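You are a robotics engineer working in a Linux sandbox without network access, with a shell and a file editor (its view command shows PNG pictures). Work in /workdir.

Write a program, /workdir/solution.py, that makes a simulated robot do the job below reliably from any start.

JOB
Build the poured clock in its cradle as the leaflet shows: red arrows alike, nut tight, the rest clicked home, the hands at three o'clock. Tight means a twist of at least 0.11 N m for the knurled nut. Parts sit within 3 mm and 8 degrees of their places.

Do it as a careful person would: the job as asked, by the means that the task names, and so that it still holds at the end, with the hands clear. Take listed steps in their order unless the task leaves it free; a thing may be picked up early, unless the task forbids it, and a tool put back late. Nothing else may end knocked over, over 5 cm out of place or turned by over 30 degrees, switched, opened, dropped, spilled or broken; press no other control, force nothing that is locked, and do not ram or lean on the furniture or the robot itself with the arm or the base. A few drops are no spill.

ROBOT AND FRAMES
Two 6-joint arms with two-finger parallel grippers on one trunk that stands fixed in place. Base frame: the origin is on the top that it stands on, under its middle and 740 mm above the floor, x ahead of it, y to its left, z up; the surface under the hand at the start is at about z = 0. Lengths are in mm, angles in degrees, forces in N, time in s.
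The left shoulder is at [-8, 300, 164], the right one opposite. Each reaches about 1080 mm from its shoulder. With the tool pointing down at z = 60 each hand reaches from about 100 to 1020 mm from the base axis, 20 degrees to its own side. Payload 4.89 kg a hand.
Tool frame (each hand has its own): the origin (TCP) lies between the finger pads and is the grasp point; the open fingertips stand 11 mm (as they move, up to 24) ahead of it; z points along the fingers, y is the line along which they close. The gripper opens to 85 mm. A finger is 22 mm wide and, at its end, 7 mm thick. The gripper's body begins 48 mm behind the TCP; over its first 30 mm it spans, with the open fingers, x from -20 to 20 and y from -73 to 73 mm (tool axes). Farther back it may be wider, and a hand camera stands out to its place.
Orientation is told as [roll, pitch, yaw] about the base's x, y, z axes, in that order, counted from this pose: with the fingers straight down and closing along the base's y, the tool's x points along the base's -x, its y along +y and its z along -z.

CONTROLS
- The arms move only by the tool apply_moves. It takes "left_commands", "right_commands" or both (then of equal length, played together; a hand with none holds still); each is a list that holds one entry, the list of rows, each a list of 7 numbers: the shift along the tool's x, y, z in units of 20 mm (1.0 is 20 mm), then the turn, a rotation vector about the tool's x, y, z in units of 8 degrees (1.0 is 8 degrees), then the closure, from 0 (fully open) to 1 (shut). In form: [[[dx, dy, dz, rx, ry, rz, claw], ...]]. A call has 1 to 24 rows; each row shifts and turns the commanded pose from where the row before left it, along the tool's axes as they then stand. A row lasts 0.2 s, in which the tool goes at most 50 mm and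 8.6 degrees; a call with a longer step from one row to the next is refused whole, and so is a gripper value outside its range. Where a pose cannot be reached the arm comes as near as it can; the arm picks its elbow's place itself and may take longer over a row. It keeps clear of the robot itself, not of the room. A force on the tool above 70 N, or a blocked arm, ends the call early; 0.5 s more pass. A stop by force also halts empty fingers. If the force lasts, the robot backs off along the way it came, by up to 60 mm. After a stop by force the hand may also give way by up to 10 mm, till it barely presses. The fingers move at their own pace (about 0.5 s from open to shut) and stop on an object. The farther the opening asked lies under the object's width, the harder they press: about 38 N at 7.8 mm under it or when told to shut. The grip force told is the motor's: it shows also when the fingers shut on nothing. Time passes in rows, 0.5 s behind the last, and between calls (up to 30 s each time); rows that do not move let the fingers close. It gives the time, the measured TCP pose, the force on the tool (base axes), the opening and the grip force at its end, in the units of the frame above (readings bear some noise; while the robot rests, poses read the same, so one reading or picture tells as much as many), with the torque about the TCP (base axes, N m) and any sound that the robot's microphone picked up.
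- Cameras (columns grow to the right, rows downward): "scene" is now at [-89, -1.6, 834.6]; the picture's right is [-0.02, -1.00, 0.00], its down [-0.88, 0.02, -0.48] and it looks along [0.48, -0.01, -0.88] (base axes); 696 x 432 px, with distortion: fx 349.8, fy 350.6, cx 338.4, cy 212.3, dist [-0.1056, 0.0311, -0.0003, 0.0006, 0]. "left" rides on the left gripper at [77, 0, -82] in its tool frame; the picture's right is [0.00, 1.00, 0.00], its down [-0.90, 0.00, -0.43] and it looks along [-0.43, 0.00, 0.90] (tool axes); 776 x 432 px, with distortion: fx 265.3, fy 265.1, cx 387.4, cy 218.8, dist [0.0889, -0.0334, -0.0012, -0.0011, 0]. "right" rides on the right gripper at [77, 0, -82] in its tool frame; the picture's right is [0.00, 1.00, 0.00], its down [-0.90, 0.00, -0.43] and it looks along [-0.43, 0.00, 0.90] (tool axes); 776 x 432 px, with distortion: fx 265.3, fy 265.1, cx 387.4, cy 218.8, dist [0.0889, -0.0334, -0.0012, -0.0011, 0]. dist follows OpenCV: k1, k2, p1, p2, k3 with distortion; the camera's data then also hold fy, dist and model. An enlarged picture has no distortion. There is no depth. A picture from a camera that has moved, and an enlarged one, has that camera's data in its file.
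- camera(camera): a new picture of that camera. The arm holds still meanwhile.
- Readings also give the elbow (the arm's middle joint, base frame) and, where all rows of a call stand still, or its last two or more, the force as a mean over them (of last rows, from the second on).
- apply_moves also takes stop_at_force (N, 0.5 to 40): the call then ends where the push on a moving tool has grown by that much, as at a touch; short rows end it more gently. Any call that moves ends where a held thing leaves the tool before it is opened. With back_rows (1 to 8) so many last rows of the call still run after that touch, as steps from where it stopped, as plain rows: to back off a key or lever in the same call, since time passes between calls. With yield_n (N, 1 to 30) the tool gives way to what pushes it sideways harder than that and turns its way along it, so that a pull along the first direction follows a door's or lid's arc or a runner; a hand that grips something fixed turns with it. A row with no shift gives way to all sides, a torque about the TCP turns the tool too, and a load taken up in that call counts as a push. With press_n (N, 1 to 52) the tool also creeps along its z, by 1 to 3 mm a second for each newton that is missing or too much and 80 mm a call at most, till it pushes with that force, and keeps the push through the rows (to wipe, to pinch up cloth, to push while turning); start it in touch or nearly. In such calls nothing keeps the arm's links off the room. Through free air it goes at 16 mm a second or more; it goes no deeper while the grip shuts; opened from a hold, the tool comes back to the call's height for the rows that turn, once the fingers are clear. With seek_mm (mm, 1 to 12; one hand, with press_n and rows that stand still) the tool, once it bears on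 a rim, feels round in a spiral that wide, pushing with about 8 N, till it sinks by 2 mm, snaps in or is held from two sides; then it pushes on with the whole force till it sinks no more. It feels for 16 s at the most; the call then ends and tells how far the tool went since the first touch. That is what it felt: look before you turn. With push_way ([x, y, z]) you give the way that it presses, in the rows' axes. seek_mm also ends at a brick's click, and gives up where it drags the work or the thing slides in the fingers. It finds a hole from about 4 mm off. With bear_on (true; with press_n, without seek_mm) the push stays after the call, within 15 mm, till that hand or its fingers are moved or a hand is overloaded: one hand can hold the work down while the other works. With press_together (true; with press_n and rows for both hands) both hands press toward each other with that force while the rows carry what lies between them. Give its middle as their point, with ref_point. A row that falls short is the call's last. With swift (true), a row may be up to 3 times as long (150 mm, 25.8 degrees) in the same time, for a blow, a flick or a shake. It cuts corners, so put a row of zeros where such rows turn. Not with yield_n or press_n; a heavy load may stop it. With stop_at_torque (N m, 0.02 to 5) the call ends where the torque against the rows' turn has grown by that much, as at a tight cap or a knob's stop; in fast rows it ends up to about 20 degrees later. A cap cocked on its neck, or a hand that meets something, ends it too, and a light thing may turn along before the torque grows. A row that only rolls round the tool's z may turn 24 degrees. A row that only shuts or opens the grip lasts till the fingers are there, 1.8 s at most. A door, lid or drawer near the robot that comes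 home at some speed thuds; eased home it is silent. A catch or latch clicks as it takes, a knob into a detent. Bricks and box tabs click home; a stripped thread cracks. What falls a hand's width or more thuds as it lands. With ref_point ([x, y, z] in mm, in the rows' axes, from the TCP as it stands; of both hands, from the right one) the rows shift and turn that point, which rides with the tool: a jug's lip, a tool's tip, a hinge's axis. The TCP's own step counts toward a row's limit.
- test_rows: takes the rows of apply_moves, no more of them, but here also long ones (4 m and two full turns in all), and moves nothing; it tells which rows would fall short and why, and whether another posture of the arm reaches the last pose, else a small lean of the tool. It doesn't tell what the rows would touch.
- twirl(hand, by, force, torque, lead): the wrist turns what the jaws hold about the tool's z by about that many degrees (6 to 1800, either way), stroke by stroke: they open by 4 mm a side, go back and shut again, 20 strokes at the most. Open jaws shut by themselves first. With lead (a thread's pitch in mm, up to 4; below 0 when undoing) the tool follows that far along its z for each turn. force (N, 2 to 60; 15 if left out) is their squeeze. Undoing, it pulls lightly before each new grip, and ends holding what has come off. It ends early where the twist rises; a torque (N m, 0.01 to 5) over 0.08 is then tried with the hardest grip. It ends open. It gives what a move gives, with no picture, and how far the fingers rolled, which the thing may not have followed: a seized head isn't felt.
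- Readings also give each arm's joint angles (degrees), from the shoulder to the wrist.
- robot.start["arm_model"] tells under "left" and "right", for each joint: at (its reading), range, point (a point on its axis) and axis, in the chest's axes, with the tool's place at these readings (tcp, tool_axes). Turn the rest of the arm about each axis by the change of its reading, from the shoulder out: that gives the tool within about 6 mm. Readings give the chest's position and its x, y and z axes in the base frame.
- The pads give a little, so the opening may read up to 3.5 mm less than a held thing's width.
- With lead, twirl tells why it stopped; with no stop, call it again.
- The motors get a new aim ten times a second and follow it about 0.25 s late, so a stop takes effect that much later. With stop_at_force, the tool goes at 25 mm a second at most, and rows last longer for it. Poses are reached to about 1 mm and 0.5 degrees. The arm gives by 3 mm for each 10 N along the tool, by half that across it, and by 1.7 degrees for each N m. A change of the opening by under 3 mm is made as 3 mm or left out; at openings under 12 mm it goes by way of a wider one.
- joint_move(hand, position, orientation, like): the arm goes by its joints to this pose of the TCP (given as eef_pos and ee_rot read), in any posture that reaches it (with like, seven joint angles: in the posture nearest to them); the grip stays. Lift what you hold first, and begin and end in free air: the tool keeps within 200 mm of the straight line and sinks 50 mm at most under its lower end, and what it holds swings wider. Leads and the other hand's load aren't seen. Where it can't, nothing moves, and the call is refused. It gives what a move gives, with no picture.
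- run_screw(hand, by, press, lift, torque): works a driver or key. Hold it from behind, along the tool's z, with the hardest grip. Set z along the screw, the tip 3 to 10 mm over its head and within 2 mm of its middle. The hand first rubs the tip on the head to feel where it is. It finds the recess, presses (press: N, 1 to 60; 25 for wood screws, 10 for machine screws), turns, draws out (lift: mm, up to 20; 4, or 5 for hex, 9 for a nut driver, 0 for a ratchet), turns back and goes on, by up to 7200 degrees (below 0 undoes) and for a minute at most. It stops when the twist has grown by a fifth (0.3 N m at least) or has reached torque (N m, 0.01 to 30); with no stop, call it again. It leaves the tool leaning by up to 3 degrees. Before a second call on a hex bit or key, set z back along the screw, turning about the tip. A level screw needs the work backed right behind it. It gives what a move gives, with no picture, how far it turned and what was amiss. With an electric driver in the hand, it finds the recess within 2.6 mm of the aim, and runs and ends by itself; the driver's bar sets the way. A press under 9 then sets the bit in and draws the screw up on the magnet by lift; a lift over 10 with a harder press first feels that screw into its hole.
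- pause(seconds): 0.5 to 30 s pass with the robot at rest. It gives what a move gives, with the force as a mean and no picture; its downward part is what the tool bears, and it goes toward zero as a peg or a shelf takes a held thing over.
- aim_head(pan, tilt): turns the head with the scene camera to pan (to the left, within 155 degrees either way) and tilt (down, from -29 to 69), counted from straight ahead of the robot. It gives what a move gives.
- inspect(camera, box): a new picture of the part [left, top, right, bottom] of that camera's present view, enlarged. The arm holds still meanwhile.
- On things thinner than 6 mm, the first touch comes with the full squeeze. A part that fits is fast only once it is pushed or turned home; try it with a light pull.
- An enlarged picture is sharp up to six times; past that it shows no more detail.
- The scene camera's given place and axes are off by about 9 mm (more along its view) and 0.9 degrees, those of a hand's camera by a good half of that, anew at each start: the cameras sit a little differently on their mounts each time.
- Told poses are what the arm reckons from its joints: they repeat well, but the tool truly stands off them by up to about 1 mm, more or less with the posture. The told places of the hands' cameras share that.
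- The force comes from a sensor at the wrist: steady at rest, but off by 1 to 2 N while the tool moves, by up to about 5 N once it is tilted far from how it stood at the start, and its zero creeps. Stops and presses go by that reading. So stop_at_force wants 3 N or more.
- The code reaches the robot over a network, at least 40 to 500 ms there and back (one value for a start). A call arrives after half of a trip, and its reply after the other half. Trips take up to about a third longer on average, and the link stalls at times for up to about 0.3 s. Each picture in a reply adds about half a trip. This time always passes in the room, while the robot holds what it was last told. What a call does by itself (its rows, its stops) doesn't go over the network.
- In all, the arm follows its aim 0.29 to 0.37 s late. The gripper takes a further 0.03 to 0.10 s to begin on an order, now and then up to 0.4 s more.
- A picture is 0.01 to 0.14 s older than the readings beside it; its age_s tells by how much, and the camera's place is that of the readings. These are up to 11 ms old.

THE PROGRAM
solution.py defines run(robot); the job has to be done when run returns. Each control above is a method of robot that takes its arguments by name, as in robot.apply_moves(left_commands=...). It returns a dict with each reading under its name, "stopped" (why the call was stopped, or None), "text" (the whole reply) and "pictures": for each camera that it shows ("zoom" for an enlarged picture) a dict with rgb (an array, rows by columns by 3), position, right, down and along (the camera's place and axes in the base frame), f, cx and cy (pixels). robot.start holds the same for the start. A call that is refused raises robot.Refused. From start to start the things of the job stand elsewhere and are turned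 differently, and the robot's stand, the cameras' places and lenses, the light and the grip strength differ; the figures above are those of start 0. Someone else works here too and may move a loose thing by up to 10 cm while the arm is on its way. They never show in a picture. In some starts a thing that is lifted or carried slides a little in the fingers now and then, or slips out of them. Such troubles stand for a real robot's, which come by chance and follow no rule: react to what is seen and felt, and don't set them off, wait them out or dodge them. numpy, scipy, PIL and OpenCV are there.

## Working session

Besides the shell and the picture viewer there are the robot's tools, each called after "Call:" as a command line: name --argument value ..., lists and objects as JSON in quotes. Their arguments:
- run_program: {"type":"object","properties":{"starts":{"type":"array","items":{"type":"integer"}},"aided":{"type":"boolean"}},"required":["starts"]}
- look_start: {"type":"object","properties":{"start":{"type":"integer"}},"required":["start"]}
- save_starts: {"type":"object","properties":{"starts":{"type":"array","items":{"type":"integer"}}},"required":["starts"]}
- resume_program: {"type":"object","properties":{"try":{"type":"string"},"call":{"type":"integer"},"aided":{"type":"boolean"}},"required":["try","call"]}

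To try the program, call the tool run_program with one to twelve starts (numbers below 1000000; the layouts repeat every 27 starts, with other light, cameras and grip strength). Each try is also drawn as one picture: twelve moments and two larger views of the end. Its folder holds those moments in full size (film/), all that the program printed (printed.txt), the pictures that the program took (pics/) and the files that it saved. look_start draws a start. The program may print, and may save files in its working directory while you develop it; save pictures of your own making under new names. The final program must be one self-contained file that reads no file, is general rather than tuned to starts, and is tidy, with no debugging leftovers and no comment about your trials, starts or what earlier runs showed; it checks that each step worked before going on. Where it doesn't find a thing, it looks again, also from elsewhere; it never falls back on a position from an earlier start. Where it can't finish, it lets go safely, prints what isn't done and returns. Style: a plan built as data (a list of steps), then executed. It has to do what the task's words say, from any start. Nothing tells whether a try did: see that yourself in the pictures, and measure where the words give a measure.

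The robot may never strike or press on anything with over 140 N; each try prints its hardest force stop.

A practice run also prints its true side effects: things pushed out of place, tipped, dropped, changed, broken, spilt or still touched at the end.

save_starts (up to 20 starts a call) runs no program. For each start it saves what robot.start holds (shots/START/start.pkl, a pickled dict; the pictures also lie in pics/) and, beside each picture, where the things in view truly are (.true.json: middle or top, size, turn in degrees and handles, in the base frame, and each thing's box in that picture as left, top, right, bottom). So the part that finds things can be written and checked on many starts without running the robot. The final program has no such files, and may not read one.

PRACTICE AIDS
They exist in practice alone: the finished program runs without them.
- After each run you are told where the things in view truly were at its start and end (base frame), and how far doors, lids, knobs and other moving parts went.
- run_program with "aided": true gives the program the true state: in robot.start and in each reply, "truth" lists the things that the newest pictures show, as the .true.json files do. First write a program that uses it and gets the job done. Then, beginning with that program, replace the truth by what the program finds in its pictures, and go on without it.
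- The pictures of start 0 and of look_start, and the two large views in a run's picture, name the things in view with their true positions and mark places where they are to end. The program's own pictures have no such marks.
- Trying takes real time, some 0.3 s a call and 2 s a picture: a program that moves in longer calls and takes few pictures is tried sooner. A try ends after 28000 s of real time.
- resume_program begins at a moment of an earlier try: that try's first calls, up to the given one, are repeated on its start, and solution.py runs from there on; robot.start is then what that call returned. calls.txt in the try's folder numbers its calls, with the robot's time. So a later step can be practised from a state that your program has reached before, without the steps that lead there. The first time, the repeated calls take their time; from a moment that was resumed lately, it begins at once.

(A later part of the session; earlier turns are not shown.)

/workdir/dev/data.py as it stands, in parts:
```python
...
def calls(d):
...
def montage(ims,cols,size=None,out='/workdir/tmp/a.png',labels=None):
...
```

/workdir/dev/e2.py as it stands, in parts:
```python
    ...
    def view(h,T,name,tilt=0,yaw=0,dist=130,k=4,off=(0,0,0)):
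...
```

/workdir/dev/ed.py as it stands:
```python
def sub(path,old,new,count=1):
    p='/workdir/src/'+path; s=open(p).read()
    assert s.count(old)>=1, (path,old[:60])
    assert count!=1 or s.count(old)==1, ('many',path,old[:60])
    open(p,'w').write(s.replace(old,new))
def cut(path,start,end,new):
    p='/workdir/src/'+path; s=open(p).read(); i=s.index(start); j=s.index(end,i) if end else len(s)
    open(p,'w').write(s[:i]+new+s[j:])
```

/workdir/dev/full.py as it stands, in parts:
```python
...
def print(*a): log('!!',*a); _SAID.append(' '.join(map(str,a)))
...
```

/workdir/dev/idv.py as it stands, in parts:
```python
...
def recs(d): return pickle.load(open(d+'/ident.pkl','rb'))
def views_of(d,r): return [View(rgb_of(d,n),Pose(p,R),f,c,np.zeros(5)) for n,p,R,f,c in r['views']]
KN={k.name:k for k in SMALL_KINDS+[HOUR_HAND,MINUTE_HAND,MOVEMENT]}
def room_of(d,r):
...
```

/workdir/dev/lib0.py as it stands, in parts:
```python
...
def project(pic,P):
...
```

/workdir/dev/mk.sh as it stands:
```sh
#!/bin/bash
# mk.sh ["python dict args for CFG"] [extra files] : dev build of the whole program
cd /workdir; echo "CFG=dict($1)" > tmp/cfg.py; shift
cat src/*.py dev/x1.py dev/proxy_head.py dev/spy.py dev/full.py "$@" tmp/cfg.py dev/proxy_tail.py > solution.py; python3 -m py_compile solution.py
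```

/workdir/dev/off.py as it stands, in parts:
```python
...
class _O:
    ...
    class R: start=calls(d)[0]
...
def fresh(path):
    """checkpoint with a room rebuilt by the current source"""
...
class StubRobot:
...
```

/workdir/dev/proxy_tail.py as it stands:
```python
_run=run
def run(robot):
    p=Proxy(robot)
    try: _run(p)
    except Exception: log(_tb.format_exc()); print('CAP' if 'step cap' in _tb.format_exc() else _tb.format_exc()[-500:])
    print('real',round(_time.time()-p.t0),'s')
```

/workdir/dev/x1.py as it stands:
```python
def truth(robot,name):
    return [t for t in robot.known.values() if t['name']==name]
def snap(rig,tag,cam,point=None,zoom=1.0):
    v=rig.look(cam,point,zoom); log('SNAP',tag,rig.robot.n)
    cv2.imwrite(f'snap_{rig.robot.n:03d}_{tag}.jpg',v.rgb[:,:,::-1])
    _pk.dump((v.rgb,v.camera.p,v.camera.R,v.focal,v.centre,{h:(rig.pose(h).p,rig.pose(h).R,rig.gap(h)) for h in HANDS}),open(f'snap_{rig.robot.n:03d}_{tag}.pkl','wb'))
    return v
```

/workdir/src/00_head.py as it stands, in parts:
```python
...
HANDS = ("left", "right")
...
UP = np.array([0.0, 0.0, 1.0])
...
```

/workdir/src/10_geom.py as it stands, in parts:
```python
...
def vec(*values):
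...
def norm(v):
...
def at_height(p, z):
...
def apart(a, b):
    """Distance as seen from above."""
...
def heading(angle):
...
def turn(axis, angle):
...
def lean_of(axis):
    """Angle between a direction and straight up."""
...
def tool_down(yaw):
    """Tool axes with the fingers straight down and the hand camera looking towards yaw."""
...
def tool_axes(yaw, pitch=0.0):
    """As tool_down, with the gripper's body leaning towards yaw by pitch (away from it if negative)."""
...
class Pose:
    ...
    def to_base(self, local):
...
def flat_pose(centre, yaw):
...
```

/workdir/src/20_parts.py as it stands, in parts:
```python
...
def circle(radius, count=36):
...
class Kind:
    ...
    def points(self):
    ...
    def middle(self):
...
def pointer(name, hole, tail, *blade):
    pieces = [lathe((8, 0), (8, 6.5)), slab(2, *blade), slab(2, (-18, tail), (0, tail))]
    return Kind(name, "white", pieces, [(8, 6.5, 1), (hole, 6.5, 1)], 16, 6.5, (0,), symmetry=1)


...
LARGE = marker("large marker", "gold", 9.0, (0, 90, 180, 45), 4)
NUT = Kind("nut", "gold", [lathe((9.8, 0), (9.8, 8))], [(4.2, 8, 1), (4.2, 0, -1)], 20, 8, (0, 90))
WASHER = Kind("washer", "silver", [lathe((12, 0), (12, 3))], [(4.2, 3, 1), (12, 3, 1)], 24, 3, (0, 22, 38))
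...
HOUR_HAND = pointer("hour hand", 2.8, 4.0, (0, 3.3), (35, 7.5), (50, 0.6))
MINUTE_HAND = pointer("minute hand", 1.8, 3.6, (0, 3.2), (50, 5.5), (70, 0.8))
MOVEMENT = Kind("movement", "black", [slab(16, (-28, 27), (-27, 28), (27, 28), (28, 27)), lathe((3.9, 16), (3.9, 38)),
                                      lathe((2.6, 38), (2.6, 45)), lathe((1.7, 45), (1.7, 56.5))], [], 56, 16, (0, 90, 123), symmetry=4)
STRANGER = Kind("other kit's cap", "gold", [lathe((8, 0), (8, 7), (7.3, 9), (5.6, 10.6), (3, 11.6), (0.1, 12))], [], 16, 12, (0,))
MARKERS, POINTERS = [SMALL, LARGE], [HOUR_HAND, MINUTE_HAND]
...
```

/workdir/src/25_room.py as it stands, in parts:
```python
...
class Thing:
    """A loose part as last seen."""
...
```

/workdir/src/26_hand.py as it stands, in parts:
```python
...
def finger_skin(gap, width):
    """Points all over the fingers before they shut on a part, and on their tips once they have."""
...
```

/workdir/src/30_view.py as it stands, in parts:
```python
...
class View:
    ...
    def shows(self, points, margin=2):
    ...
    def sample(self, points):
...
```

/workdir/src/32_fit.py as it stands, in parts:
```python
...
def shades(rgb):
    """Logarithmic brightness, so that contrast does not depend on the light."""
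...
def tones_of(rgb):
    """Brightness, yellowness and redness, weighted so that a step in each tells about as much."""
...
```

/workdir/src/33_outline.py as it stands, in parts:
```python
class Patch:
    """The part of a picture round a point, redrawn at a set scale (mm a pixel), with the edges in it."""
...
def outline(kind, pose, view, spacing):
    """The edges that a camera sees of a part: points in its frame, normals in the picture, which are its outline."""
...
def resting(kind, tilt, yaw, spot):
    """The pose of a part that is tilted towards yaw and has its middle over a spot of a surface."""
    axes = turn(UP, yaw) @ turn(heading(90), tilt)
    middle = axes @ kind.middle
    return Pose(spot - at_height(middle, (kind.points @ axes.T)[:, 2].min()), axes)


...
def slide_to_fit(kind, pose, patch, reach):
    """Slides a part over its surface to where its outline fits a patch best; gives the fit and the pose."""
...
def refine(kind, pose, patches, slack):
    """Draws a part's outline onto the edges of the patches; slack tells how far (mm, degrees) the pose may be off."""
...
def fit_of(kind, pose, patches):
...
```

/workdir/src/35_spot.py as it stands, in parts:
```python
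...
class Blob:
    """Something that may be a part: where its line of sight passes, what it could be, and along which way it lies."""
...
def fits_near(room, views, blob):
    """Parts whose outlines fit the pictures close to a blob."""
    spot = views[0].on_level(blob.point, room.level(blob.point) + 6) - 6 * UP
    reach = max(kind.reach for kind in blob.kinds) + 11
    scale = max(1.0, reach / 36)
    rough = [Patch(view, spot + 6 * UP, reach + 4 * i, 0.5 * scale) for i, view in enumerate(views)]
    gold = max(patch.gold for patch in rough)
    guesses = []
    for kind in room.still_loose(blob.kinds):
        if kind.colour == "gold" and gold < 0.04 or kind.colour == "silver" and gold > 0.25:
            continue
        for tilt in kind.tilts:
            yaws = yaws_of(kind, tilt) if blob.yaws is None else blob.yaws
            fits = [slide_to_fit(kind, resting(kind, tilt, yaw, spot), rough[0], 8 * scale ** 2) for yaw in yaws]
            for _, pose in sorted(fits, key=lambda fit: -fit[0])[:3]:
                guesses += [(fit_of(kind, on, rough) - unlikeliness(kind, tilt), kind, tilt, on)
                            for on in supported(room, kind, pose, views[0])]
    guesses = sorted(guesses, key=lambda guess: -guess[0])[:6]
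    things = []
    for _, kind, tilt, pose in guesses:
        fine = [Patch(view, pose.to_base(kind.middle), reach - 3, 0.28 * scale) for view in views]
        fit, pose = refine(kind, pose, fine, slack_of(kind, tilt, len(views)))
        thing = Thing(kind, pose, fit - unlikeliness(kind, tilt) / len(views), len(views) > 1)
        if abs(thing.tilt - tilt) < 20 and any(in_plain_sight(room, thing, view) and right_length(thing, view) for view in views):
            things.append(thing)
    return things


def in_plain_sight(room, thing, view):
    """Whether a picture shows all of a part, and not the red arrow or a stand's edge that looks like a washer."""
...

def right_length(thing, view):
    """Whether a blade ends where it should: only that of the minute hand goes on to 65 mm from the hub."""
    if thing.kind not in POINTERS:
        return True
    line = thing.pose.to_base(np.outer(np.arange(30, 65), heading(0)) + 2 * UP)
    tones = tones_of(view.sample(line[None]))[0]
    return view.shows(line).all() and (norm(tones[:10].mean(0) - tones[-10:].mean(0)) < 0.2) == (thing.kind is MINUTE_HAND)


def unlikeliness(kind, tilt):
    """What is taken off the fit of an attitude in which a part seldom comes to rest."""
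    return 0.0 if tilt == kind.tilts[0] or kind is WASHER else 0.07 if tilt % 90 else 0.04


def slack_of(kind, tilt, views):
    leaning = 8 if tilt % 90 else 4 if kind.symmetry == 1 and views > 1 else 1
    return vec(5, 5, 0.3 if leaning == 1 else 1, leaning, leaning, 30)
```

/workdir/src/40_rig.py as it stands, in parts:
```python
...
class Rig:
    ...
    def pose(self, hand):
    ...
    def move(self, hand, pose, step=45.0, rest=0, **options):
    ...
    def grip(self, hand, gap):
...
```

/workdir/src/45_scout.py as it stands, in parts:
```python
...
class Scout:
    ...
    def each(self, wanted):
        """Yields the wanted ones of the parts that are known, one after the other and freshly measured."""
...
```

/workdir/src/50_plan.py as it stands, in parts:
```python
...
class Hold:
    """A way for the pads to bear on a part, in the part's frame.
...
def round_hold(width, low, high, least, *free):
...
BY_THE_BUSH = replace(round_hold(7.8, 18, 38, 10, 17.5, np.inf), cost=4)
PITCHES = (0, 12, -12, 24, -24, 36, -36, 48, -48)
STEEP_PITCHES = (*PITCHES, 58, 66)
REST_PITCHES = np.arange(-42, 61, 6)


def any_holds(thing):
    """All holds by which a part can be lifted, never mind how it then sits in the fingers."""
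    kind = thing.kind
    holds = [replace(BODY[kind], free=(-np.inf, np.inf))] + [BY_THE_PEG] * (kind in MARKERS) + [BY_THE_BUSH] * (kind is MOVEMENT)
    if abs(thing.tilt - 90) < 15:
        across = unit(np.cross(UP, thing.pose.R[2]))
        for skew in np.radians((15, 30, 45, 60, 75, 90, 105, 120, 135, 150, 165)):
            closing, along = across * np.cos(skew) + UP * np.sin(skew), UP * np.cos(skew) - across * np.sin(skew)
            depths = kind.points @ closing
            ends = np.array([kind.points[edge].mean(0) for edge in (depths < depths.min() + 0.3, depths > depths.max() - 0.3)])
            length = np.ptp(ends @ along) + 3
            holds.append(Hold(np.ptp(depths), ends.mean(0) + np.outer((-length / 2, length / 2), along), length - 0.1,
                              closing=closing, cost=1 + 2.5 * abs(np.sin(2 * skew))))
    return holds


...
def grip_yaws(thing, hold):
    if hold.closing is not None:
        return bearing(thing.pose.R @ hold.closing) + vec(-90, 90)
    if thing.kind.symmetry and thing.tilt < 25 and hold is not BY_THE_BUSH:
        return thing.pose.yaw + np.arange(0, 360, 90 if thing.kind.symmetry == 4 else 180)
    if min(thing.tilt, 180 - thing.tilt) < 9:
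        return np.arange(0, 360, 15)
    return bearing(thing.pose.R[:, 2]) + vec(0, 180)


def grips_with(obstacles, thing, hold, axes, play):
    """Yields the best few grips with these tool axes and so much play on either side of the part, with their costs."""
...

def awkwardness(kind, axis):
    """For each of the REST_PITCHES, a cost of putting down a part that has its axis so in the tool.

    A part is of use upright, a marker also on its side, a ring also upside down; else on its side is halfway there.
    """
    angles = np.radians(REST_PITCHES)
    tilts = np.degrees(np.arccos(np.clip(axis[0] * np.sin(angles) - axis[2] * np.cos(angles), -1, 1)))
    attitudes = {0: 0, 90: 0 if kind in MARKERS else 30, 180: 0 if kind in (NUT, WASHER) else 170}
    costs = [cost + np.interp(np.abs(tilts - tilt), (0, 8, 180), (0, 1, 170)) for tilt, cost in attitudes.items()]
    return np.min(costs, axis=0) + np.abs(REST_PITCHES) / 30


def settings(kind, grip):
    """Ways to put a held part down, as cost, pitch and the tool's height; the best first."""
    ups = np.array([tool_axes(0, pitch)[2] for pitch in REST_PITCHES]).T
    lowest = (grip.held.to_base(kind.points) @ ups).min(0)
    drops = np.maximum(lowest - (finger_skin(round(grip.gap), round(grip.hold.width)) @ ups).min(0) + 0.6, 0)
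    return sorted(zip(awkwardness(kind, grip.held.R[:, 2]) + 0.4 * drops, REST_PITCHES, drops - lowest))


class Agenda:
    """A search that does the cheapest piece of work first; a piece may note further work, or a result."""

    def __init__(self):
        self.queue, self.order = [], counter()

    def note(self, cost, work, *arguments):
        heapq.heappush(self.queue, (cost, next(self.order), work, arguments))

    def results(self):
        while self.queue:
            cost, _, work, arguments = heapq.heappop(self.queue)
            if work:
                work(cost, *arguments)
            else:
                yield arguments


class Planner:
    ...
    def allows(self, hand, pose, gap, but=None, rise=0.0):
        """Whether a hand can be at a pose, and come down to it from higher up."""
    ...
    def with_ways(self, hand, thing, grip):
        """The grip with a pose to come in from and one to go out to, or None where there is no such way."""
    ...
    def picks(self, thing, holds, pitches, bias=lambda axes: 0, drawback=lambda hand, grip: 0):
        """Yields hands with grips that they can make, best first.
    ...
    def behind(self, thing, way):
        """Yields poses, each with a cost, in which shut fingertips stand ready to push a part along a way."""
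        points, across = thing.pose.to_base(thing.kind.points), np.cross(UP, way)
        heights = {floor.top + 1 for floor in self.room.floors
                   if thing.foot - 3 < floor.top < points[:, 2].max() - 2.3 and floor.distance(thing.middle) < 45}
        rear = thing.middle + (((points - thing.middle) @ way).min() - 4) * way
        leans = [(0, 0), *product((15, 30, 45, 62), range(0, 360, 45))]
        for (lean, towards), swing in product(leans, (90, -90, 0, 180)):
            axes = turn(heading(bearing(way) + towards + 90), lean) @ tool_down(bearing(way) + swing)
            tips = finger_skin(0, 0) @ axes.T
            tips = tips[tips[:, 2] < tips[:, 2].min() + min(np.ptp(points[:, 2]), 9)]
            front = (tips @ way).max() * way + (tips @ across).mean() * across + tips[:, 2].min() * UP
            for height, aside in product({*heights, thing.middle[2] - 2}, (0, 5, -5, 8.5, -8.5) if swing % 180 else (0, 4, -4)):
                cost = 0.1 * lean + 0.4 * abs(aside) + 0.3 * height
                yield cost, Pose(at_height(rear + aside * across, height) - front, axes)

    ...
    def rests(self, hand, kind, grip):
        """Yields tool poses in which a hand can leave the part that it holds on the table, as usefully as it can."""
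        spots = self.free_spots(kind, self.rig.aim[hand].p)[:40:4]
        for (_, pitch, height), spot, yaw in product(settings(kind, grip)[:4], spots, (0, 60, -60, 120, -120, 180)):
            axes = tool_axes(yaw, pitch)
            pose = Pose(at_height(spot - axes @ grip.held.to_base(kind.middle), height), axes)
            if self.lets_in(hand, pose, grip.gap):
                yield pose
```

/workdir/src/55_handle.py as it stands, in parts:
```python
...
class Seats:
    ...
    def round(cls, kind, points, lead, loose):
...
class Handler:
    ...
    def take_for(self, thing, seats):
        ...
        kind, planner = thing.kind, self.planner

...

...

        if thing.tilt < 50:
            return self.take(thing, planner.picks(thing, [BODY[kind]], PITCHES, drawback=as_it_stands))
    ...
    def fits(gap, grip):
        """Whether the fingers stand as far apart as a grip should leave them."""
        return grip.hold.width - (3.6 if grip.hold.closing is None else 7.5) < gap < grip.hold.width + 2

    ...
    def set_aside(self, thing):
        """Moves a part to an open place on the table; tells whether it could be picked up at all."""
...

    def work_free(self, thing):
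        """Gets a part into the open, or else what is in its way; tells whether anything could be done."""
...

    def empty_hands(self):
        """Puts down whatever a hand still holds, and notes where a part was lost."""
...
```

```bash
cd /workdir; cat > tmp/a.py <<'EOF'
from idv import *
ims=[];lab=[]
def show(s,p,half,n=2,two=True):
    d=f'/workdir/runs/037_start{s}'; c=0
    for i,r in enumerate(recs(d)):
        if r['out'] and (len(r['views'])==2)==two:
            k=KN[r['out'][0]]; pose=Pose(*r['out'][1:3]); mid=pose.to_base(k.middle)
            if apart(mid,p)<10 and c<n:
                for v in views_of(d,r):
                    c+=1
                    P=Patch(v,mid,half,half/157.); im=np.clip(P.view.rgb,0,255).astype(np.uint8)
                    pts=outline(k,pose,P.view,8)[0]
                    for u in P.view.project(pose.to_base(pts)): cv2.circle(im,tuple(int(round(x)) for x in u),1,(255,0,255),-1)
                    ims.append(im); lab.append(f"{s}/{i} {k.name} {r['out'][3]:.2f}")
show(12,vec(221,62,73),25); show(9,vec(435,-174,6),45); show(5,vec(393,-182,6),42,4)
montage(ims,4,labels=lab)
EOF
dev/py ../tmp/a.py | cut -c1-330; grep -A14 ">> nudge washer" runs/037_start9/log.txt | grep "stop_at_force" | cut -c1-190 | head -8
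```

```text
370 apply t=692.8 {'stop_at_force': 4.0} R9 p[436.0 -150.1 31.1] r[0.0 -15.1 -90.1] F[0.2 0.5 1.1] g0.0/30 
371 apply t=694.3 {'stop_at_force': 8} R4 p[435.8 -158.0 31.3] r[0.0 -15.0 -90.1] F[0.5 1.4 1.1] g0.0/31 
385 apply t=746.8 {'stop_at_force': 4.0} R9 p[435.5 -150.5 31.2] r[0.2 -15.1 -89.9] F[0.8 0.4 1.0] g0.0/31 
386 apply t=748.3 {'stop_at_force': 8} R4 p[435.4 -158.5 31.2] r[0.2 -15.1 -89.9] F[0.2 0.8 1.0] g0.0/31 
400 apply t=792.8 {'stop_at_force': 4.0} R9 p[443.5 -163.6 36.0] r[35.2 30.3 -20.3] F[0.5 1.4 -1.1] g0.0/30 stopped in row 9 (right hand): the force on the tool changed by as much as was ask
412 apply t=839.4 {'stop_at_force': 4.0} R9 p[434.3 -148.6 31.1] r[-0.1 -15.0 -90.0] F[0.2 0.6 0.9] g0.0/31 
413 apply t=841.1 {'stop_at_force': 8} R5 p[435.0 -159.6 31.5] r[-0.1 -15.0 -90.0] F[-0.1 0.8 0.9] g0.0/31 
427 apply t=895.3 {'stop_at_force': 4.0} R9 p[435.2 -150.7 31.2] r[0.0 -15.1 -90.3] F[0.6 0.4 1.1] g0.0/30 
```

View /workdir/tmp/a.png

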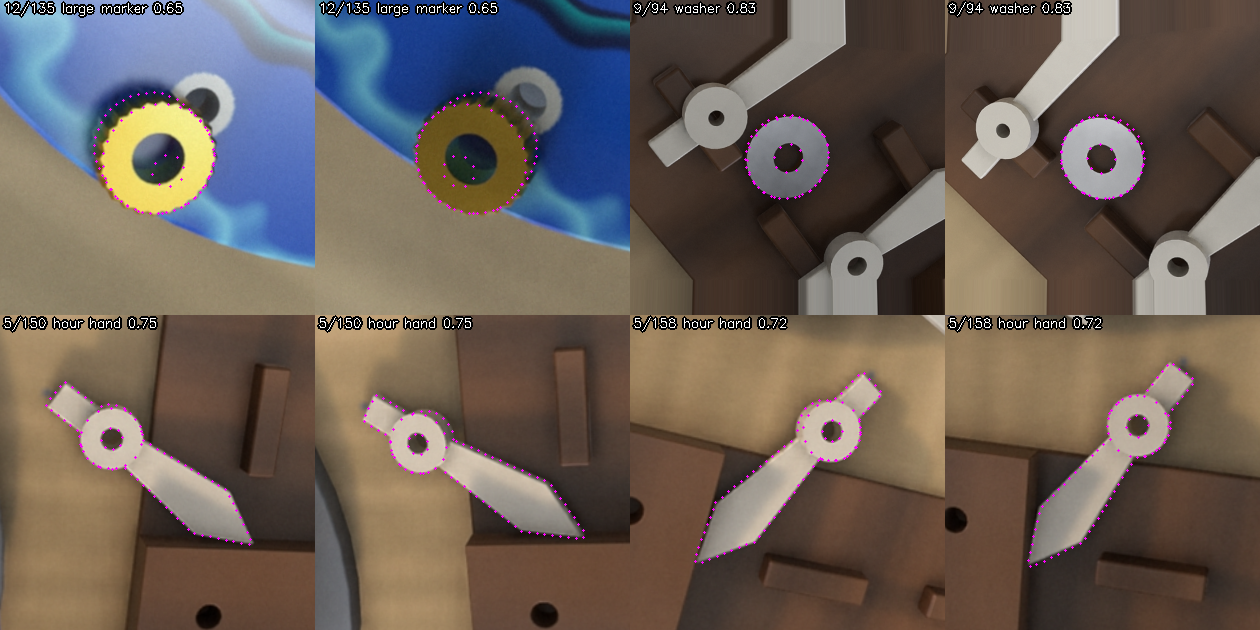

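```bash
cd /workdir; cat > tmp/x.py <<'EOF'
from ed import *
sub('33_outline.py','''    """The pose of a part that is tilted towards yaw and has its middle over a spot of a surface."""
    axes = turn(UP, yaw) @ turn(heading(90), tilt)''','''    """The pose of a part that is tilted about its x, points to yaw and has its middle over a spot of a surface."""
    axes = turn(UP, yaw) @ turn(heading(0), tilt)''')
sub('20_parts.py','''[(8, 6.5, 1), (hole, 6.5, 1)], 16, 6.5, (0,), symmetry=1)''','''[(8, 6.5, 1), (hole, 6.5, 1), (hole, 0, -1)], 16, 6.5, (0, 180, 90, -90), symmetry=1)''')
sub('35_spot.py','abs(thing.tilt - tilt) < 20','abs(thing.tilt - abs(tilt)) < 20 + 10 * (kind in POINTERS)')
sub('35_spot.py','''    leaning = 8 if tilt % 90 else 4 if kind.symmetry == 1 and views > 1 else 1
    return vec(5, 5, 0.3 if leaning == 1 else 1, leaning, leaning, 30)''','''    if kind in POINTERS and views > 1:
        return vec(5, 5, 3, 10, 10, 30)
    return vec(5, 5, 1, 8, 8, 30) if tilt % 90 else vec(5, 5, 0.3, 1, 1, 30)''')
EOF
dev/py ../tmp/x.py
cat > tmp/a.py <<'EOF'
from idv import *
import time
def one(s,i):
    d=f'/workdir/runs/037_start{s}'; r=recs(d)[i]; room=room_of(d,r); V=views_of(d,r); t0=time.time()
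    T=fits_near(room,V,Blob(r['point'],[KN[k] for k in r['kinds']],r['yaws']))
    print(s,i,len(V),r['out'] and f"was {r['out'][3]:.2f}",' | '.join(f"{t.kind.name[:4]} {t.fit:.2f} t{t.tilt:.0f} z{t.middle[2]:.1f}" for t in sorted(T,key=lambda t:-t.fit)),f'{time.time()-t0:.0f}s')
one(12,135)
for s in (1,2,5,7,9,12):
    last=None
    for i,r in enumerate(recs(f'/workdir/runs/037_start{s}')):
        if len(r['views'])==2 and 'hour hand' in r['kinds'] and r['out']:
            p=r['out'][1]
            if last is not None and apart(last,p)<10: continue
            last=p; one(s,i)
EOF
dev/py ../tmp/a.py
```

```text
12 135 2 was 0.65 larg 0.65 t179 z77.3 | nut 0.64 t0 z73.3 | larg 0.61 t41 z74.2 | larg 0.59 t41 z74.3 | larg 0.58 t41 z74.5 | othe 0.54 t0 z75.2 2s
1 106 2 was 0.58 hour 0.58 t3 z16.3 | hour 0.57 t2 z16.6 | hour 0.57 t2 z16.7 | hour 0.51 t176 z14.5 | hour 0.51 t176 z14.5 | hour 0.50 t176 z14.6 3s
1 110 2 was 0.71 hour 0.70 t3 z18.7 | hour 0.70 t3 z18.6 | hour 0.70 t3 z18.7 | hour 0.65 t178 z16.5 | hour 0.65 t178 z16.4 | hour 0.65 t178 z16.5 3s
1 148 2 was 0.84 hour 0.84 t5 z4.3 | hour 0.84 t4 z4.3 | hour 0.84 t4 z4.4 | hour 0.82 t161 z2.3 | hour 0.82 t169 z2.0 | hour 0.81 t161 z2.5 3s
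1 149 2 was 0.85 minu 0.84 t1 z16.3 | minu 0.81 t177 z13.4 | hour 0.66 t5 z16.9 | hour 0.59 t171 z16.5 3s
1 153 2 was 0.76 minu 0.80 t175 z4.5 | minu 0.76 t5 z7.1 | minu 0.76 t5 z7.1 | minu 0.76 t5 z7.1 3s
2 136 2 was 0.71 hour 0.71 t1 z16.3 | hour 0.70 t0 z16.2 | hour 0.70 t0 z16.2 | hour 0.67 t176 z13.0 | hour 0.65 t178 z12.7 | hour 0.65 t177 z12.8 3s
2 145 2 was 0.70 hour 0.72 t15 z13.1 | hour 0.57 t13 z11.5 | hour 0.56 t166 z9.4 | hour 0.55 t14 z12.9 | hour 0.55 t13 z11.9 | hour 0.53 t171 z11.1 3s
2 149 2 was 0.84 minu 0.84 t0 z16.4 | minu 0.79 t176 z14.9 | hour 0.57 t175 z15.6 3s
2 181 2 was 0.75 minu 0.77 t175 z3.9 | minu 0.75 t12 z7.1 | minu 0.75 t11 z7.1 | hour 0.55 t169 z4.9 2s
2 191 2 was 0.71 minu 0.75 t175 z2.4 | minu 0.71 t0 z5.0 | minu 0.70 t0 z4.9 | hour 0.59 t170 z4.0 | hour 0.56 t7 z5.8 2s
5 135 2 was 0.56 hour 0.56 t2 z17.3 | hour 0.56 t2 z17.2 | hour 0.55 t2 z17.1 | hour 0.49 t172 z14.9 | hour 0.49 t173 z14.9 | hour 0.49 t173 z14.9 3s
5 150 2 was 0.75 hour 0.75 t7 z7.9 | hour 0.75 t7 z7.8 | hour 0.74 t6 z7.8 | hour 0.74 t7 z7.9 | hour 0.73 t7 z7.9 | hour 0.69 t175 z3.9 3s
5 157 2 was 0.83 minu 0.83 t3 z15.9 | minu 0.82 t176 z13.2 | minu 0.81 t177 z12.6 2s
5 158 2 was 0.72 hour 0.72 t9 z9.2 | hour 0.72 t9 z9.2 | hour 0.72 t9 z9.3 | hour 0.72 t9 z9.3 | hour 0.70 t171 z5.6 | hour 0.70 t173 z5.6 2s
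5 214 2 was 0.55 minu 0.55 t3 z72.5 | minu 0.52 t177 z70.9 | minu 0.52 t3 z72.4 3s
7 103 2 was 0.56 hour 0.56 t2 z16.2 | hour 0.56 t2 z16.4 | hour 0.56 t2 z16.2 | hour 0.51 t175 z14.5 | hour 0.50 t175 z14.5 | hour 0.50 t175 z14.5 4s
7 132 2 was 0.81 minu 0.81 t1 z15.6 | minu 0.80 t177 z12.6 | hour 0.55 t170 z12.9 3s
7 134 2 was 0.43 hour 0.47 t23 z7.1 | hour 0.47 t23 z7.0 | hour 0.45 t27 z4.5 | hour 0.45 t27 z3.5 3s
```

```bash
cd /workdir; cat src/30_view.py | sed -n 1,66p | grep -A8 "def shades\|def tones_of"; grep -h -A8 "def shades\|def tones_of" src/3*.py | head -24; cat > tmp/a.py <<'EOF'
from idv import *
import time
d='/workdir/runs/037_start7'; r=recs(d)[134]; room=room_of(d,r); V=views_of(d,r); k=HOUR_HAND
print(r['yaws'],r['point'])
for c in calls(d)[1]:
    if isinstance(c[3],dict) and c[0]>r['views'][0][0]-12:
        T=[t for t in c[3].get('truth') or [] if 'short' in t['name']]
        if T: print(T); break
P=[Patch(v,r['point'],45,0.36) for v in V]
for tilt in (0,30,45,60,75,90,-30,-45,-60,-75,-90):
    f,pose=max((slide_to_fit(k,resting(k,tilt,y,at_height(r['point'],2)),P[0],12) for y in r['yaws']),key=lambda a:a[0])
    f2,p2=refine(k,pose,P,vec(5,5,3,10,10,30)); print(tilt,round(f,2),round(fit_of(k,pose,P),2),round(f2,2),round(lean_of(p2.R[:,2])),p2.to_base(k.middle))
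EOF
dev/py ../tmp/a.py
```

```text
def shades(rgb):
    """Logarithmic brightness, so that contrast does not depend on the light."""
    return np.log(np.asarray(rgb, np.float32) + 6.0)


def light(rgb):
    """Brightness in proportion to the light, in which blur leaves an edge where it is."""
    return (np.asarray(rgb, np.float32) / 255) ** 2

--
def tones_of(rgb):
    """Brightness, yellowness and redness, weighted so that a step in each tells about as much."""
    red, green, blue = np.moveaxis(np.log(cv2.GaussianBlur(np.asarray(rgb, np.float32), (0, 0), 0.9) + 25), -1, 0)
    return np.stack([0.3 * (green + blue), 1.5 * (red - blue), 1.5 * (red - green)], -1)


def disc_mean(image, radius, hole=0.0):
    reach = np.arange(-np.ceil(radius), np.ceil(radius) + 1)
    distance = np.hypot(*np.meshgrid(reach, reach))
[-102.93  -98.93  -94.93  -90.93  -86.93] [ 397.01 -128.77    7.22]
0 0.31 0.34 0.41 18 [ 398.76 -127.69    5.64]
30 0.35 0.4 0.46 36 [ 396.53 -128.9     9.23]
45 0.37 0.36 0.39 41 [ 397.83 -127.63    8.17]
60 0.39 0.39 0.41 54 [ 398.43 -127.91   11.47]
75 0.39 0.37 0.38 74 [ 392.99 -127.06    9.67]
90 0.34 0.35 0.47 93 [ 398.17 -127.4     9.38]
-30 0.35 0.37 0.41 26 [ 399.41 -127.65    6.78]
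-45 0.35 0.4 0.71 66 [ 400.61 -127.5    10.35]
-60 0.48 0.46 0.71 66 [ 400.63 -127.5    10.42]
-75 0.49 0.53 0.71 66 [ 400.66 -127.51   10.52]
-90 0.35 0.37 0.72 67 [ 400.67 -127.5    10.37]
```

```bash
cd /workdir; cat > tmp/x.py <<'EOF'
from ed import *
sub('20_parts.py','(0, 180, 90, -90), symmetry=1','(0, 180, 72, -72), symmetry=1')
sub('35_spot.py','''key=lambda fit: -fit[0])[:3]:''','''key=lambda fit: -fit[0])[:1 if kind in POINTERS else 3]:''')
sub('35_spot.py','''key=lambda guess: -guess[0])[:6]''','''key=lambda guess: -guess[0])[:6 if blob.yaws is None else 6 * len(views)]''')
EOF
dev/py ../tmp/x.py
cat > tmp/a.py <<'EOF'
from idv import *
import time
N2=replace(NUT,rims=NUT.rims+[(9.8,8,1)])
def step(t,v):
    line=t.pose.to_base(np.outer(np.r_[np.arange(-14,-4.4,.5),np.arange(4.5,14.1,.5)],heading(0)))
    return np.ptp(shades(v.sample(line[None]))[0].mean(-1))
for s in (1,2,5,7,9,12):
    last=None; d=f'/workdir/runs/037_start{s}'; out=[]
    for i,r in enumerate(recs(d)):
        if r['out'] and (r['out'][0]=='nut' or s==12 and i in(129,135)):
            V=views_of(d,r); pose=Pose(*r['out'][1:3]) if r['out'][0]=='nut' else flat_pose(vec(221.3,62,69),0); P=[Patch(v,pose.p+4*UP,22,0.28) for v in V]
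            out.append(f"{refine(NUT,pose,P,slack_of(NUT,0,2))[0]:.2f}>{refine(N2,pose,P,slack_of(NUT,0,2))[0]:.2f}")
        if len(r['views'])==2 and 'hour hand' in r['kinds'] and r['out']:
            p=r['out'][1]
            if last is not None and apart(last,p)<10: continue
            last=p; V=views_of(d,r); T=fits_near(room_of(d,r),V,Blob(r['point'],[KN[k] for k in r['kinds']],r['yaws'])); T.sort(key=lambda t:-t.fit)
            u=[t for t in T if t.tilt>150][:1]
            print(s,i,f'{T[0].kind.name[:4]} {T[0].fit:.2f} t{T[0].tilt:.0f}',[(round(t.fit,2),[round(float(step(t,v)),2) for v in V]) for t in u])
    print('nut',' '.join(out))
EOF
dev/py ../tmp/a.py
```

```text
1 106 hour 0.57 t2 [(0.51, [0.18, 0.46])]
1 110 hour 0.70 t3 [(0.65, [0.25, 0.52])]
1 148 hour 0.84 t4 [(0.82, [0.18, 0.45])]
1 149 minu 0.84 t1 [(0.81, [0.26, 0.28])]
1 153 minu 0.80 t175 [(0.8, [0.07, 0.03])]
nut 0.89>0.85 0.86>0.85 0.88>0.88 0.75>0.74
2 136 hour 0.76 t0 [(0.65, [0.28, 0.32])]
2 145 hour 0.57 t13 [(0.56, [0.41, 0.28])]
2 149 minu 0.84 t0 [(0.79, [0.35, 0.22])]
2 181 minu 0.77 t175 [(0.77, [0.04, 0.07])]
2 191 minu 0.75 t175 [(0.75, [0.03, 0.03])]
nut 0.86>0.80 0.86>0.85 0.88>0.88 0.86>0.85 0.87>0.85
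5 135 hour 0.56 t2 [(0.49, [0.16, 0.46])]
5 150 hour 0.74 t6 [(0.69, [0.37, 0.18])]
5 157 minu 0.83 t3 [(0.82, [0.25, 0.24])]
5 158 hour 0.72 t9 [(0.7, [0.26, 0.38])]
5 214 minu 0.55 t3 [(0.52, [0.56, 0.27])]
nut 0.91>0.91 0.85>0.84 0.88>0.87 0.85>0.81
7 103 hour 0.56 t2 [(0.51, [0.19, 0.48])]
7 132 minu 0.81 t1 [(0.8, [0.38, 0.38])]
7 134 hour 0.68 t66 []
nut 0.88>0.86 0.84>0.83 0.89>0.88 0.84>0.82
nut 0.88>0.87
nut 0.90>0.89 0.87>0.86 0.87>0.82 0.86>0.84 0.64>0.71 0.65>0.69
```

```bash
cd /workdir; cat > tmp/x.py <<'EOF'
from ed import *
sub('35_spot.py','[:1 if kind in POINTERS else 3]:','[:3]:')
sub('20_parts.py','[(4.2, 8, 1), (4.2, 0, -1)], 20','[(4.2, 8, 1), (9.8, 8, 1), (4.2, 0, -1)], 20')
sub('35_spot.py','''        if abs(thing.tilt - abs(tilt)) < 20 + 10 * (kind in POINTERS) and any(in_plain_sight(room, thing, view) and right_length(thing, view) for view in views):
            things.append(thing)
    return things
''','''        if abs(thing.tilt - abs(tilt)) < 20 + 15 * (kind in POINTERS) and any(in_plain_sight(room, thing, view) for view in views):
            things.append(thing)
    return [thing for thing in things if thing.kind not in POINTERS or blade_agrees(thing, views)]
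''')
cut('35_spot.py','def right_length','def unlikeliness','''def blade_agrees(thing, views):
    """Whether a blade goes on to 65 mm only for the minute hand, and shows no step at the hub if its flat side is up."""
    def line(*spans):
        return thing.pose.to_base(np.outer(np.concatenate(spans), heading(0)) + 2 * UP * (thing.tilt < 90))

    blade, neck = line(range(30, 65)), line(range(-14, -4), range(5, 15))
    tones = [tones_of(view.sample(blade[None]))[0] for view in views if view.shows(blade).all()]
    step = max(np.ptp(shades(view.sample(neck[None])).mean(-1)) for view in views)
    goes_on = [norm(tone[:10].mean(0) - tone[-10:].mean(0)) < 0.2 for tone in tones]
    return (thing.kind is MINUTE_HAND) in goes_on and (thing.tilt < 135 or step < 0.15)


''')
# rests with sideways leans
sub('50_plan.py','''REST_PITCHES = np.arange(-42, 61, 6)
''','''REST_AXES = np.array([tool_axes(0, pitch) for pitch in range(-42, 67, 6)] + [turn(heading(0), roll) @ tool_down(0) for roll in (-42, 42)])
''')
cut('50_plan.py','def awkwardness','class Agenda','''def awkwardness(kind, axis):
    """For each of the REST_AXES, a cost of putting down a part that has its axis so in the tool.

    A part is of use upright, a marker also on its side, a ring also upside down; for most, on its side is halfway there.
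    """
    tilts, leans = (np.degrees(np.arccos(np.clip(REST_AXES[:, 2] @ way, -1, 1))) for way in (axis, -UP))
    attitudes = {0: 0, 90: 0 if kind in MARKERS else 170 if kind in POINTERS else 30, 180: 0 if kind in (NUT, WASHER) else 170}
    costs = [cost + np.interp(np.abs(tilts - tilt), (0, 8, 180), (0, 1, 170)) for tilt, cost in attitudes.items()]
    return np.min(costs, axis=0) + leans / 30


def settings(kind, grip):
    """Ways to put a held part down, as cost, the tool's axes and its height; the best first."""
    ups = REST_AXES[:, 2].T
    lowest = (grip.held.to_base(kind.points) @ ups).min(0)
    drops = np.maximum(lowest - (finger_skin(round(grip.gap), round(grip.hold.width)) @ ups).min(0) + 0.6, 0)
    costs = awkwardness(kind, grip.held.R[:, 2]) + 0.4 * drops
    return sorted(zip(costs, REST_AXES, drops - lowest), key=lambda setting: setting[0])


''')
sub('50_plan.py','''        for (_, pitch, height), spot, yaw in product(settings(kind, grip)[:4], spots, (0, 60, -60, 120, -120, 180)):
            axes = tool_axes(yaw, pitch)
''','''        for (_, leaning, height), spot, yaw in product(settings(kind, grip)[:5], spots, (0, 60, -60, 120, -120, 180)):
            axes = turn(UP, yaw) @ leaning
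''')
sub('50_plan.py','''    if thing.kind.symmetry and thing.tilt < 25 and hold is not BY_THE_BUSH:''','''    if thing.kind.symmetry and min(thing.tilt, 180 - thing.tilt) < 25 and hold is not BY_THE_BUSH:''')
EOF
dev/py ../tmp/x.py; grep -n "def cut" -A8 dev/ed.py; sed -i 's/if r\[.out.\] and (r\[.out.\]\[0\]==.nut.*/if 0:/' tmp/a.py; dev/py ../tmp/a.py | grep -v "^nut" | cut -c1-24 | paste - - - -
```

```text
6:def cut(path,start,end,new):
7-    p='/workdir/src/'+path; s=open(p).read(); i=s.index(start); j=s.index(end,i) if end else len(s)
8-    open(p,'w').write(s[:i]+new+s[j:])
1 106 hour 0.58 t3 []	1 110 hour 0.70 t3 []	1 148 hour 0.84 t5 []	1 149 minu 0.85 t1 []
1 153 minu 0.80 t175 [(0	2 136 hour 0.71 t1 []	2 145 hour 0.75 t15 []	2 149 minu 0.84 t0 []
2 181 minu 0.79 t168 [(0	2 191 minu 0.75 t175 [(0	5 135 hour 0.56 t2 []	5 150 hour 0.75 t7 []
5 157 minu 0.83 t3 []	5 158 hour 0.72 t9 []	5 214 minu 0.55 t3 []	7 103 hour 0.56 t2 []
7 132 minu 0.82 t2 []	7 134 hour 0.68 t66 []		
```

```bash
cd /workdir; cat > tmp/x.py <<'EOF'
from ed import *
sub('50_plan.py','''PITCHES = (0, 12,''','''BY_THE_FLATS = Hold(6.5, np.array([(-3, 0, 3.25), (3, 0, 3.25)]), 5, closing=UP)
PITCHES = (0, 12,''')
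sub('50_plan.py','''    kind = thing.kind
    holds = [replace''','''    kind = thing.kind
    if kind in POINTERS and abs(thing.pose.R[2, 1]) > 0.6:
        return [BY_THE_FLATS]
    holds = [replace''')
sub('50_plan.py','''    if thing.kind.symmetry and min(thing.tilt, 180 - thing.tilt) < 25 and hold is not BY_THE_BUSH:
        return thing.pose.yaw + np.arange(0, 360, 90 if thing.kind.symmetry == 4 else 180)
''','''    if thing.kind in POINTERS:
        return thing.pose.yaw + vec(0, 180)
    if thing.kind is MOVEMENT and thing.tilt < 25 and hold is not BY_THE_BUSH:
        return thing.pose.yaw + vec(0, 90, 180, 270)
''')
sub('50_plan.py','''            tips = finger_skin(0, 0) @ axes.T
            tips = tips[tips[:, 2] < tips[:, 2].min() + min(np.ptp(points[:, 2]), 9)]
''','''            shut = finger_skin(0, 0) @ axes.T
            tips, more = (shut[shut[:, 2] < shut[:, 2].min() + share * size] for share in (0.55, 1))
            if (more @ way).max() - (tips @ way).max() > 0.6 * size:
                continue
''')
sub('50_plan.py','''        leans = [(0, 0), *product((15, 30, 45, 62), range(0, 360, 45))]
''','''        size, leans = min(np.ptp(points[:, 2]), 16), [(0, 0), *product((15, 30, 45, 62), range(0, 360, 45))]
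''')
sub('55_handle.py','if thing.tilt < 50:','if thing.tilt < (20 if kind in POINTERS else 50):')
sub('55_handle.py','return grip.hold.width - (3.6 if grip.hold.closing is None else 7.5) < gap','return max(grip.hold.width - (3.6 if grip.hold.closing is None else 7.5), 2) < gap')
cut('55_handle.py','    def work_free','    def empty_hands','''    def clear_round(self, thing):
        """Moves aside a part that lies close to another; tells whether there was one to move."""
        def in_the_way(other):
            return other.kind is not STRANGER and 8 < norm(other.middle - thing.middle) < other.kind.reach + 45

        return any(self.set_aside(other) for other in self.scout.each(in_the_way))

    def work_free(self, thing):
        """Gets a part into the open, or else what is in its way; tells whether anything could be done."""
        remedies = [self.nudge, self.clear_round][::-1 if self.efforts(thing) else 1]
        self.worked_at.append(thing.middle)
        return any(remedy(thing) for remedy in (self.set_aside, *remedies))

    def efforts(self, thing):
        """How often it has been tried to get a part away from where it lies."""
        return sum(norm(point - thing.middle) < 12 for point in self.worked_at)

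''')
EOF
dev/py ../tmp/x.py
cat > tmp/z.py <<'EOF'
from off import *
from multiprocessing import Pool
rig,room,pl,b=fresh('/workdir/runs/037_start2'); rig.robot=StubRobot(); room.things=[t for t in room.things if t.kind not in POINTERS]
def one(a):
    kn,tilt,p,yaw=a; k=KN[kn]; t0=time.time()
    t=Thing(k,resting(k,tilt,yaw,vec(*p)))
    bias=lambda axes: awkwardness(t.kind,t.pose.R[:,2]@axes).min()
    g=next(pl.picks(t,any_holds(t),STEEP_PITCHES,bias,lambda h,g:settings(k,g)[0][0]-bias(g.pose.R)),None)
    if not g: return 'X'
    rig.aim[g[0]]=g[1].away
    r=next(pl.rests(g[0],k,g[1]),None)
    return f'{g[0][0]}{lean_of(-g[1].pose.R[:,2]):.0f}>'+(f'{lean_of(-r.R[:,2]):.0f}:t{lean_of(r.R@g[1].held.R[:,2]):.0f}' if r else 'norest')+f'({time.time()-t0:.0f}s)'
with Pool(2) as p:
  for kn,tilt in (('minute hand',180),('hour hand',180),('hour hand',70)):
    for pos in ((430,-50,0),(190,-40,0)):
        print(kn,tilt,pos,' '.join(p.map(one,[(kn,tilt,pos,a) for a in range(0,360,60)],1)),flush=True)
EOF
timeout 570 dev/py ../tmp/z.py
```

```text
minute hand 180 (430, -50, 0) X X X r12>66:t102(1s) X X
minute hand 180 (190, -40, 0) r0>66:t114(1s) X X r12>60:t108(1s) X X
hour hand 180 (430, -50, 0) X X r12>66:t102(1s) r12>66:t102(1s) X r0>66:t114(1s)
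hour hand 180 (190, -40, 0) r12>66:t102(1s) l12>60:t108(2s) r12>66:t102(1s) r12>60:t108(2s) l12>66:t102(1s) r0>66:t114(1s)
hour hand 70 (430, -50, 0) X r12>42:t29(1s) r12>42:t29(1s) r12>42:t29(1s) X r0>42:t28(1s)
hour hand 70 (190, -40, 0) r0>42:t28(1s) r0>42:t28(1s) r12>42:t29(1s) r12>42:t29(1s) r12>42:t29(1s) r12>42:t29(1s)
```

```bash
cd /workdir; cat > tmp/x.py <<'EOF'
from ed import *
sub('50_plan.py','''    if kind in POINTERS and abs(thing.pose.R[2, 1]) > 0.6:
        return [BY_THE_FLATS]
''','''    if kind in POINTERS:
        return [BY_THE_FLATS if abs(thing.pose.R[2, 1]) > 0.6 else BY_THE_HUB]
''')
sub('50_plan.py','''BY_THE_FLATS = Hold(''','''BY_THE_HUB = round_hold(16, 0, 6.5, 2.6, -np.inf, np.inf)
BY_THE_FLATS = Hold(''')
EOF
dev/py ../tmp/x.py; sed -i "s/,('hour hand',70))/)/; s/(190,-40,0)/(190,0,0),(300,-330,0)/" tmp/z.py; timeout 570 dev/py ../tmp/z.py
```

```text
minute hand 180 (430, -50, 0) X X X r12>66:t102(2s) X X
minute hand 180 (190, 0, 0) X X l36>60:t84(2s) l12>60:t108(2s) r36>60:t84(1s) r48>66:t66(1s)
minute hand 180 (300, -330, 0) X r58>42:t80(1s) r36>66:t78(1s) l36>66:t78(1s) X X
hour hand 180 (430, -50, 0) X r36>66:t78(1s) r36>66:t78(1s) r24>66:t90(1s) X r36>60:t84(1s)
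hour hand 180 (190, 0, 0) l12>66:t102(1s) l36>42:t102(1s) X X l0>66:t114(1s) r48>66:t66(1s)
hour hand 180 (300, -330, 0) X X X X X X
```

```bash
cd /workdir; cat > tmp/y.py <<'EOF'
from off import *
rig,room,pl,b=fresh('/workdir/runs/037_start2'); rig.robot=StubRobot(); room.things=[]
k=HOUR_HAND
for yaw in (120,300):
  t=Thing(k,resting(k,180,yaw,vec(190,0,0))); obs=pl.round(t,80)
  for y in grip_yaws(t,BY_THE_HUB):
    o=[]
    for pitch in STEEP_PITCHES:
        G=list(grips_with(obs,t,BY_THE_HUB,tool_axes(y,pitch),4.5))
        o.append(f"{pitch}:{len(G)}"+''.join(h[0]+str(int(pl.allows(h,g.pose,g.gap,t)))+str(int(bool(pl.with_ways(h,t,g)))) for c,g in G[:1] for h in HANDS))
    print(yaw,round(y),' '.join(o))
EOF
dev/py ../tmp/y.py
```

```text
120 120 0:3l00r11 12:2l00r11 -12:2l00r11 24:1l00r00 -24:1l00r11 36:1l00r00 -36:1l00r11 48:1l00r00 -48:1l00r00 58:1l00r00 66:1l00r00
120 300 0:3l11r11 12:2l11r11 -12:2l11r11 24:1l11r11 -24:1l11r00 36:1l11r11 -36:1l11r00 48:1l11r11 -48:1l10r00 58:1l00r00 66:1l00r00
300 -60 0:3l11r11 12:2l11r11 -12:2l11r11 24:1l11r11 -24:1l11r00 36:1l11r11 -36:1l10r00 48:1l11r11 -48:1l00r11 58:1l11r11 66:1l00r00
300 120 0:3l00r11 12:2l00r11 -12:2l00r11 24:1l00r00 -24:1l00r11 36:1l00r00 -36:1l00r11 48:1l00r11 -48:1l00r00 58:1l00r11 66:1l00r00
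```

```bash
cd /workdir; dev/mk.sh "cap=1800,patch=short_plan,drops={'washer':1,'nut':1,'hour hand':1,'minute hand':1,'cap':1}" dev/drop.py
```

```text
(no output)
```

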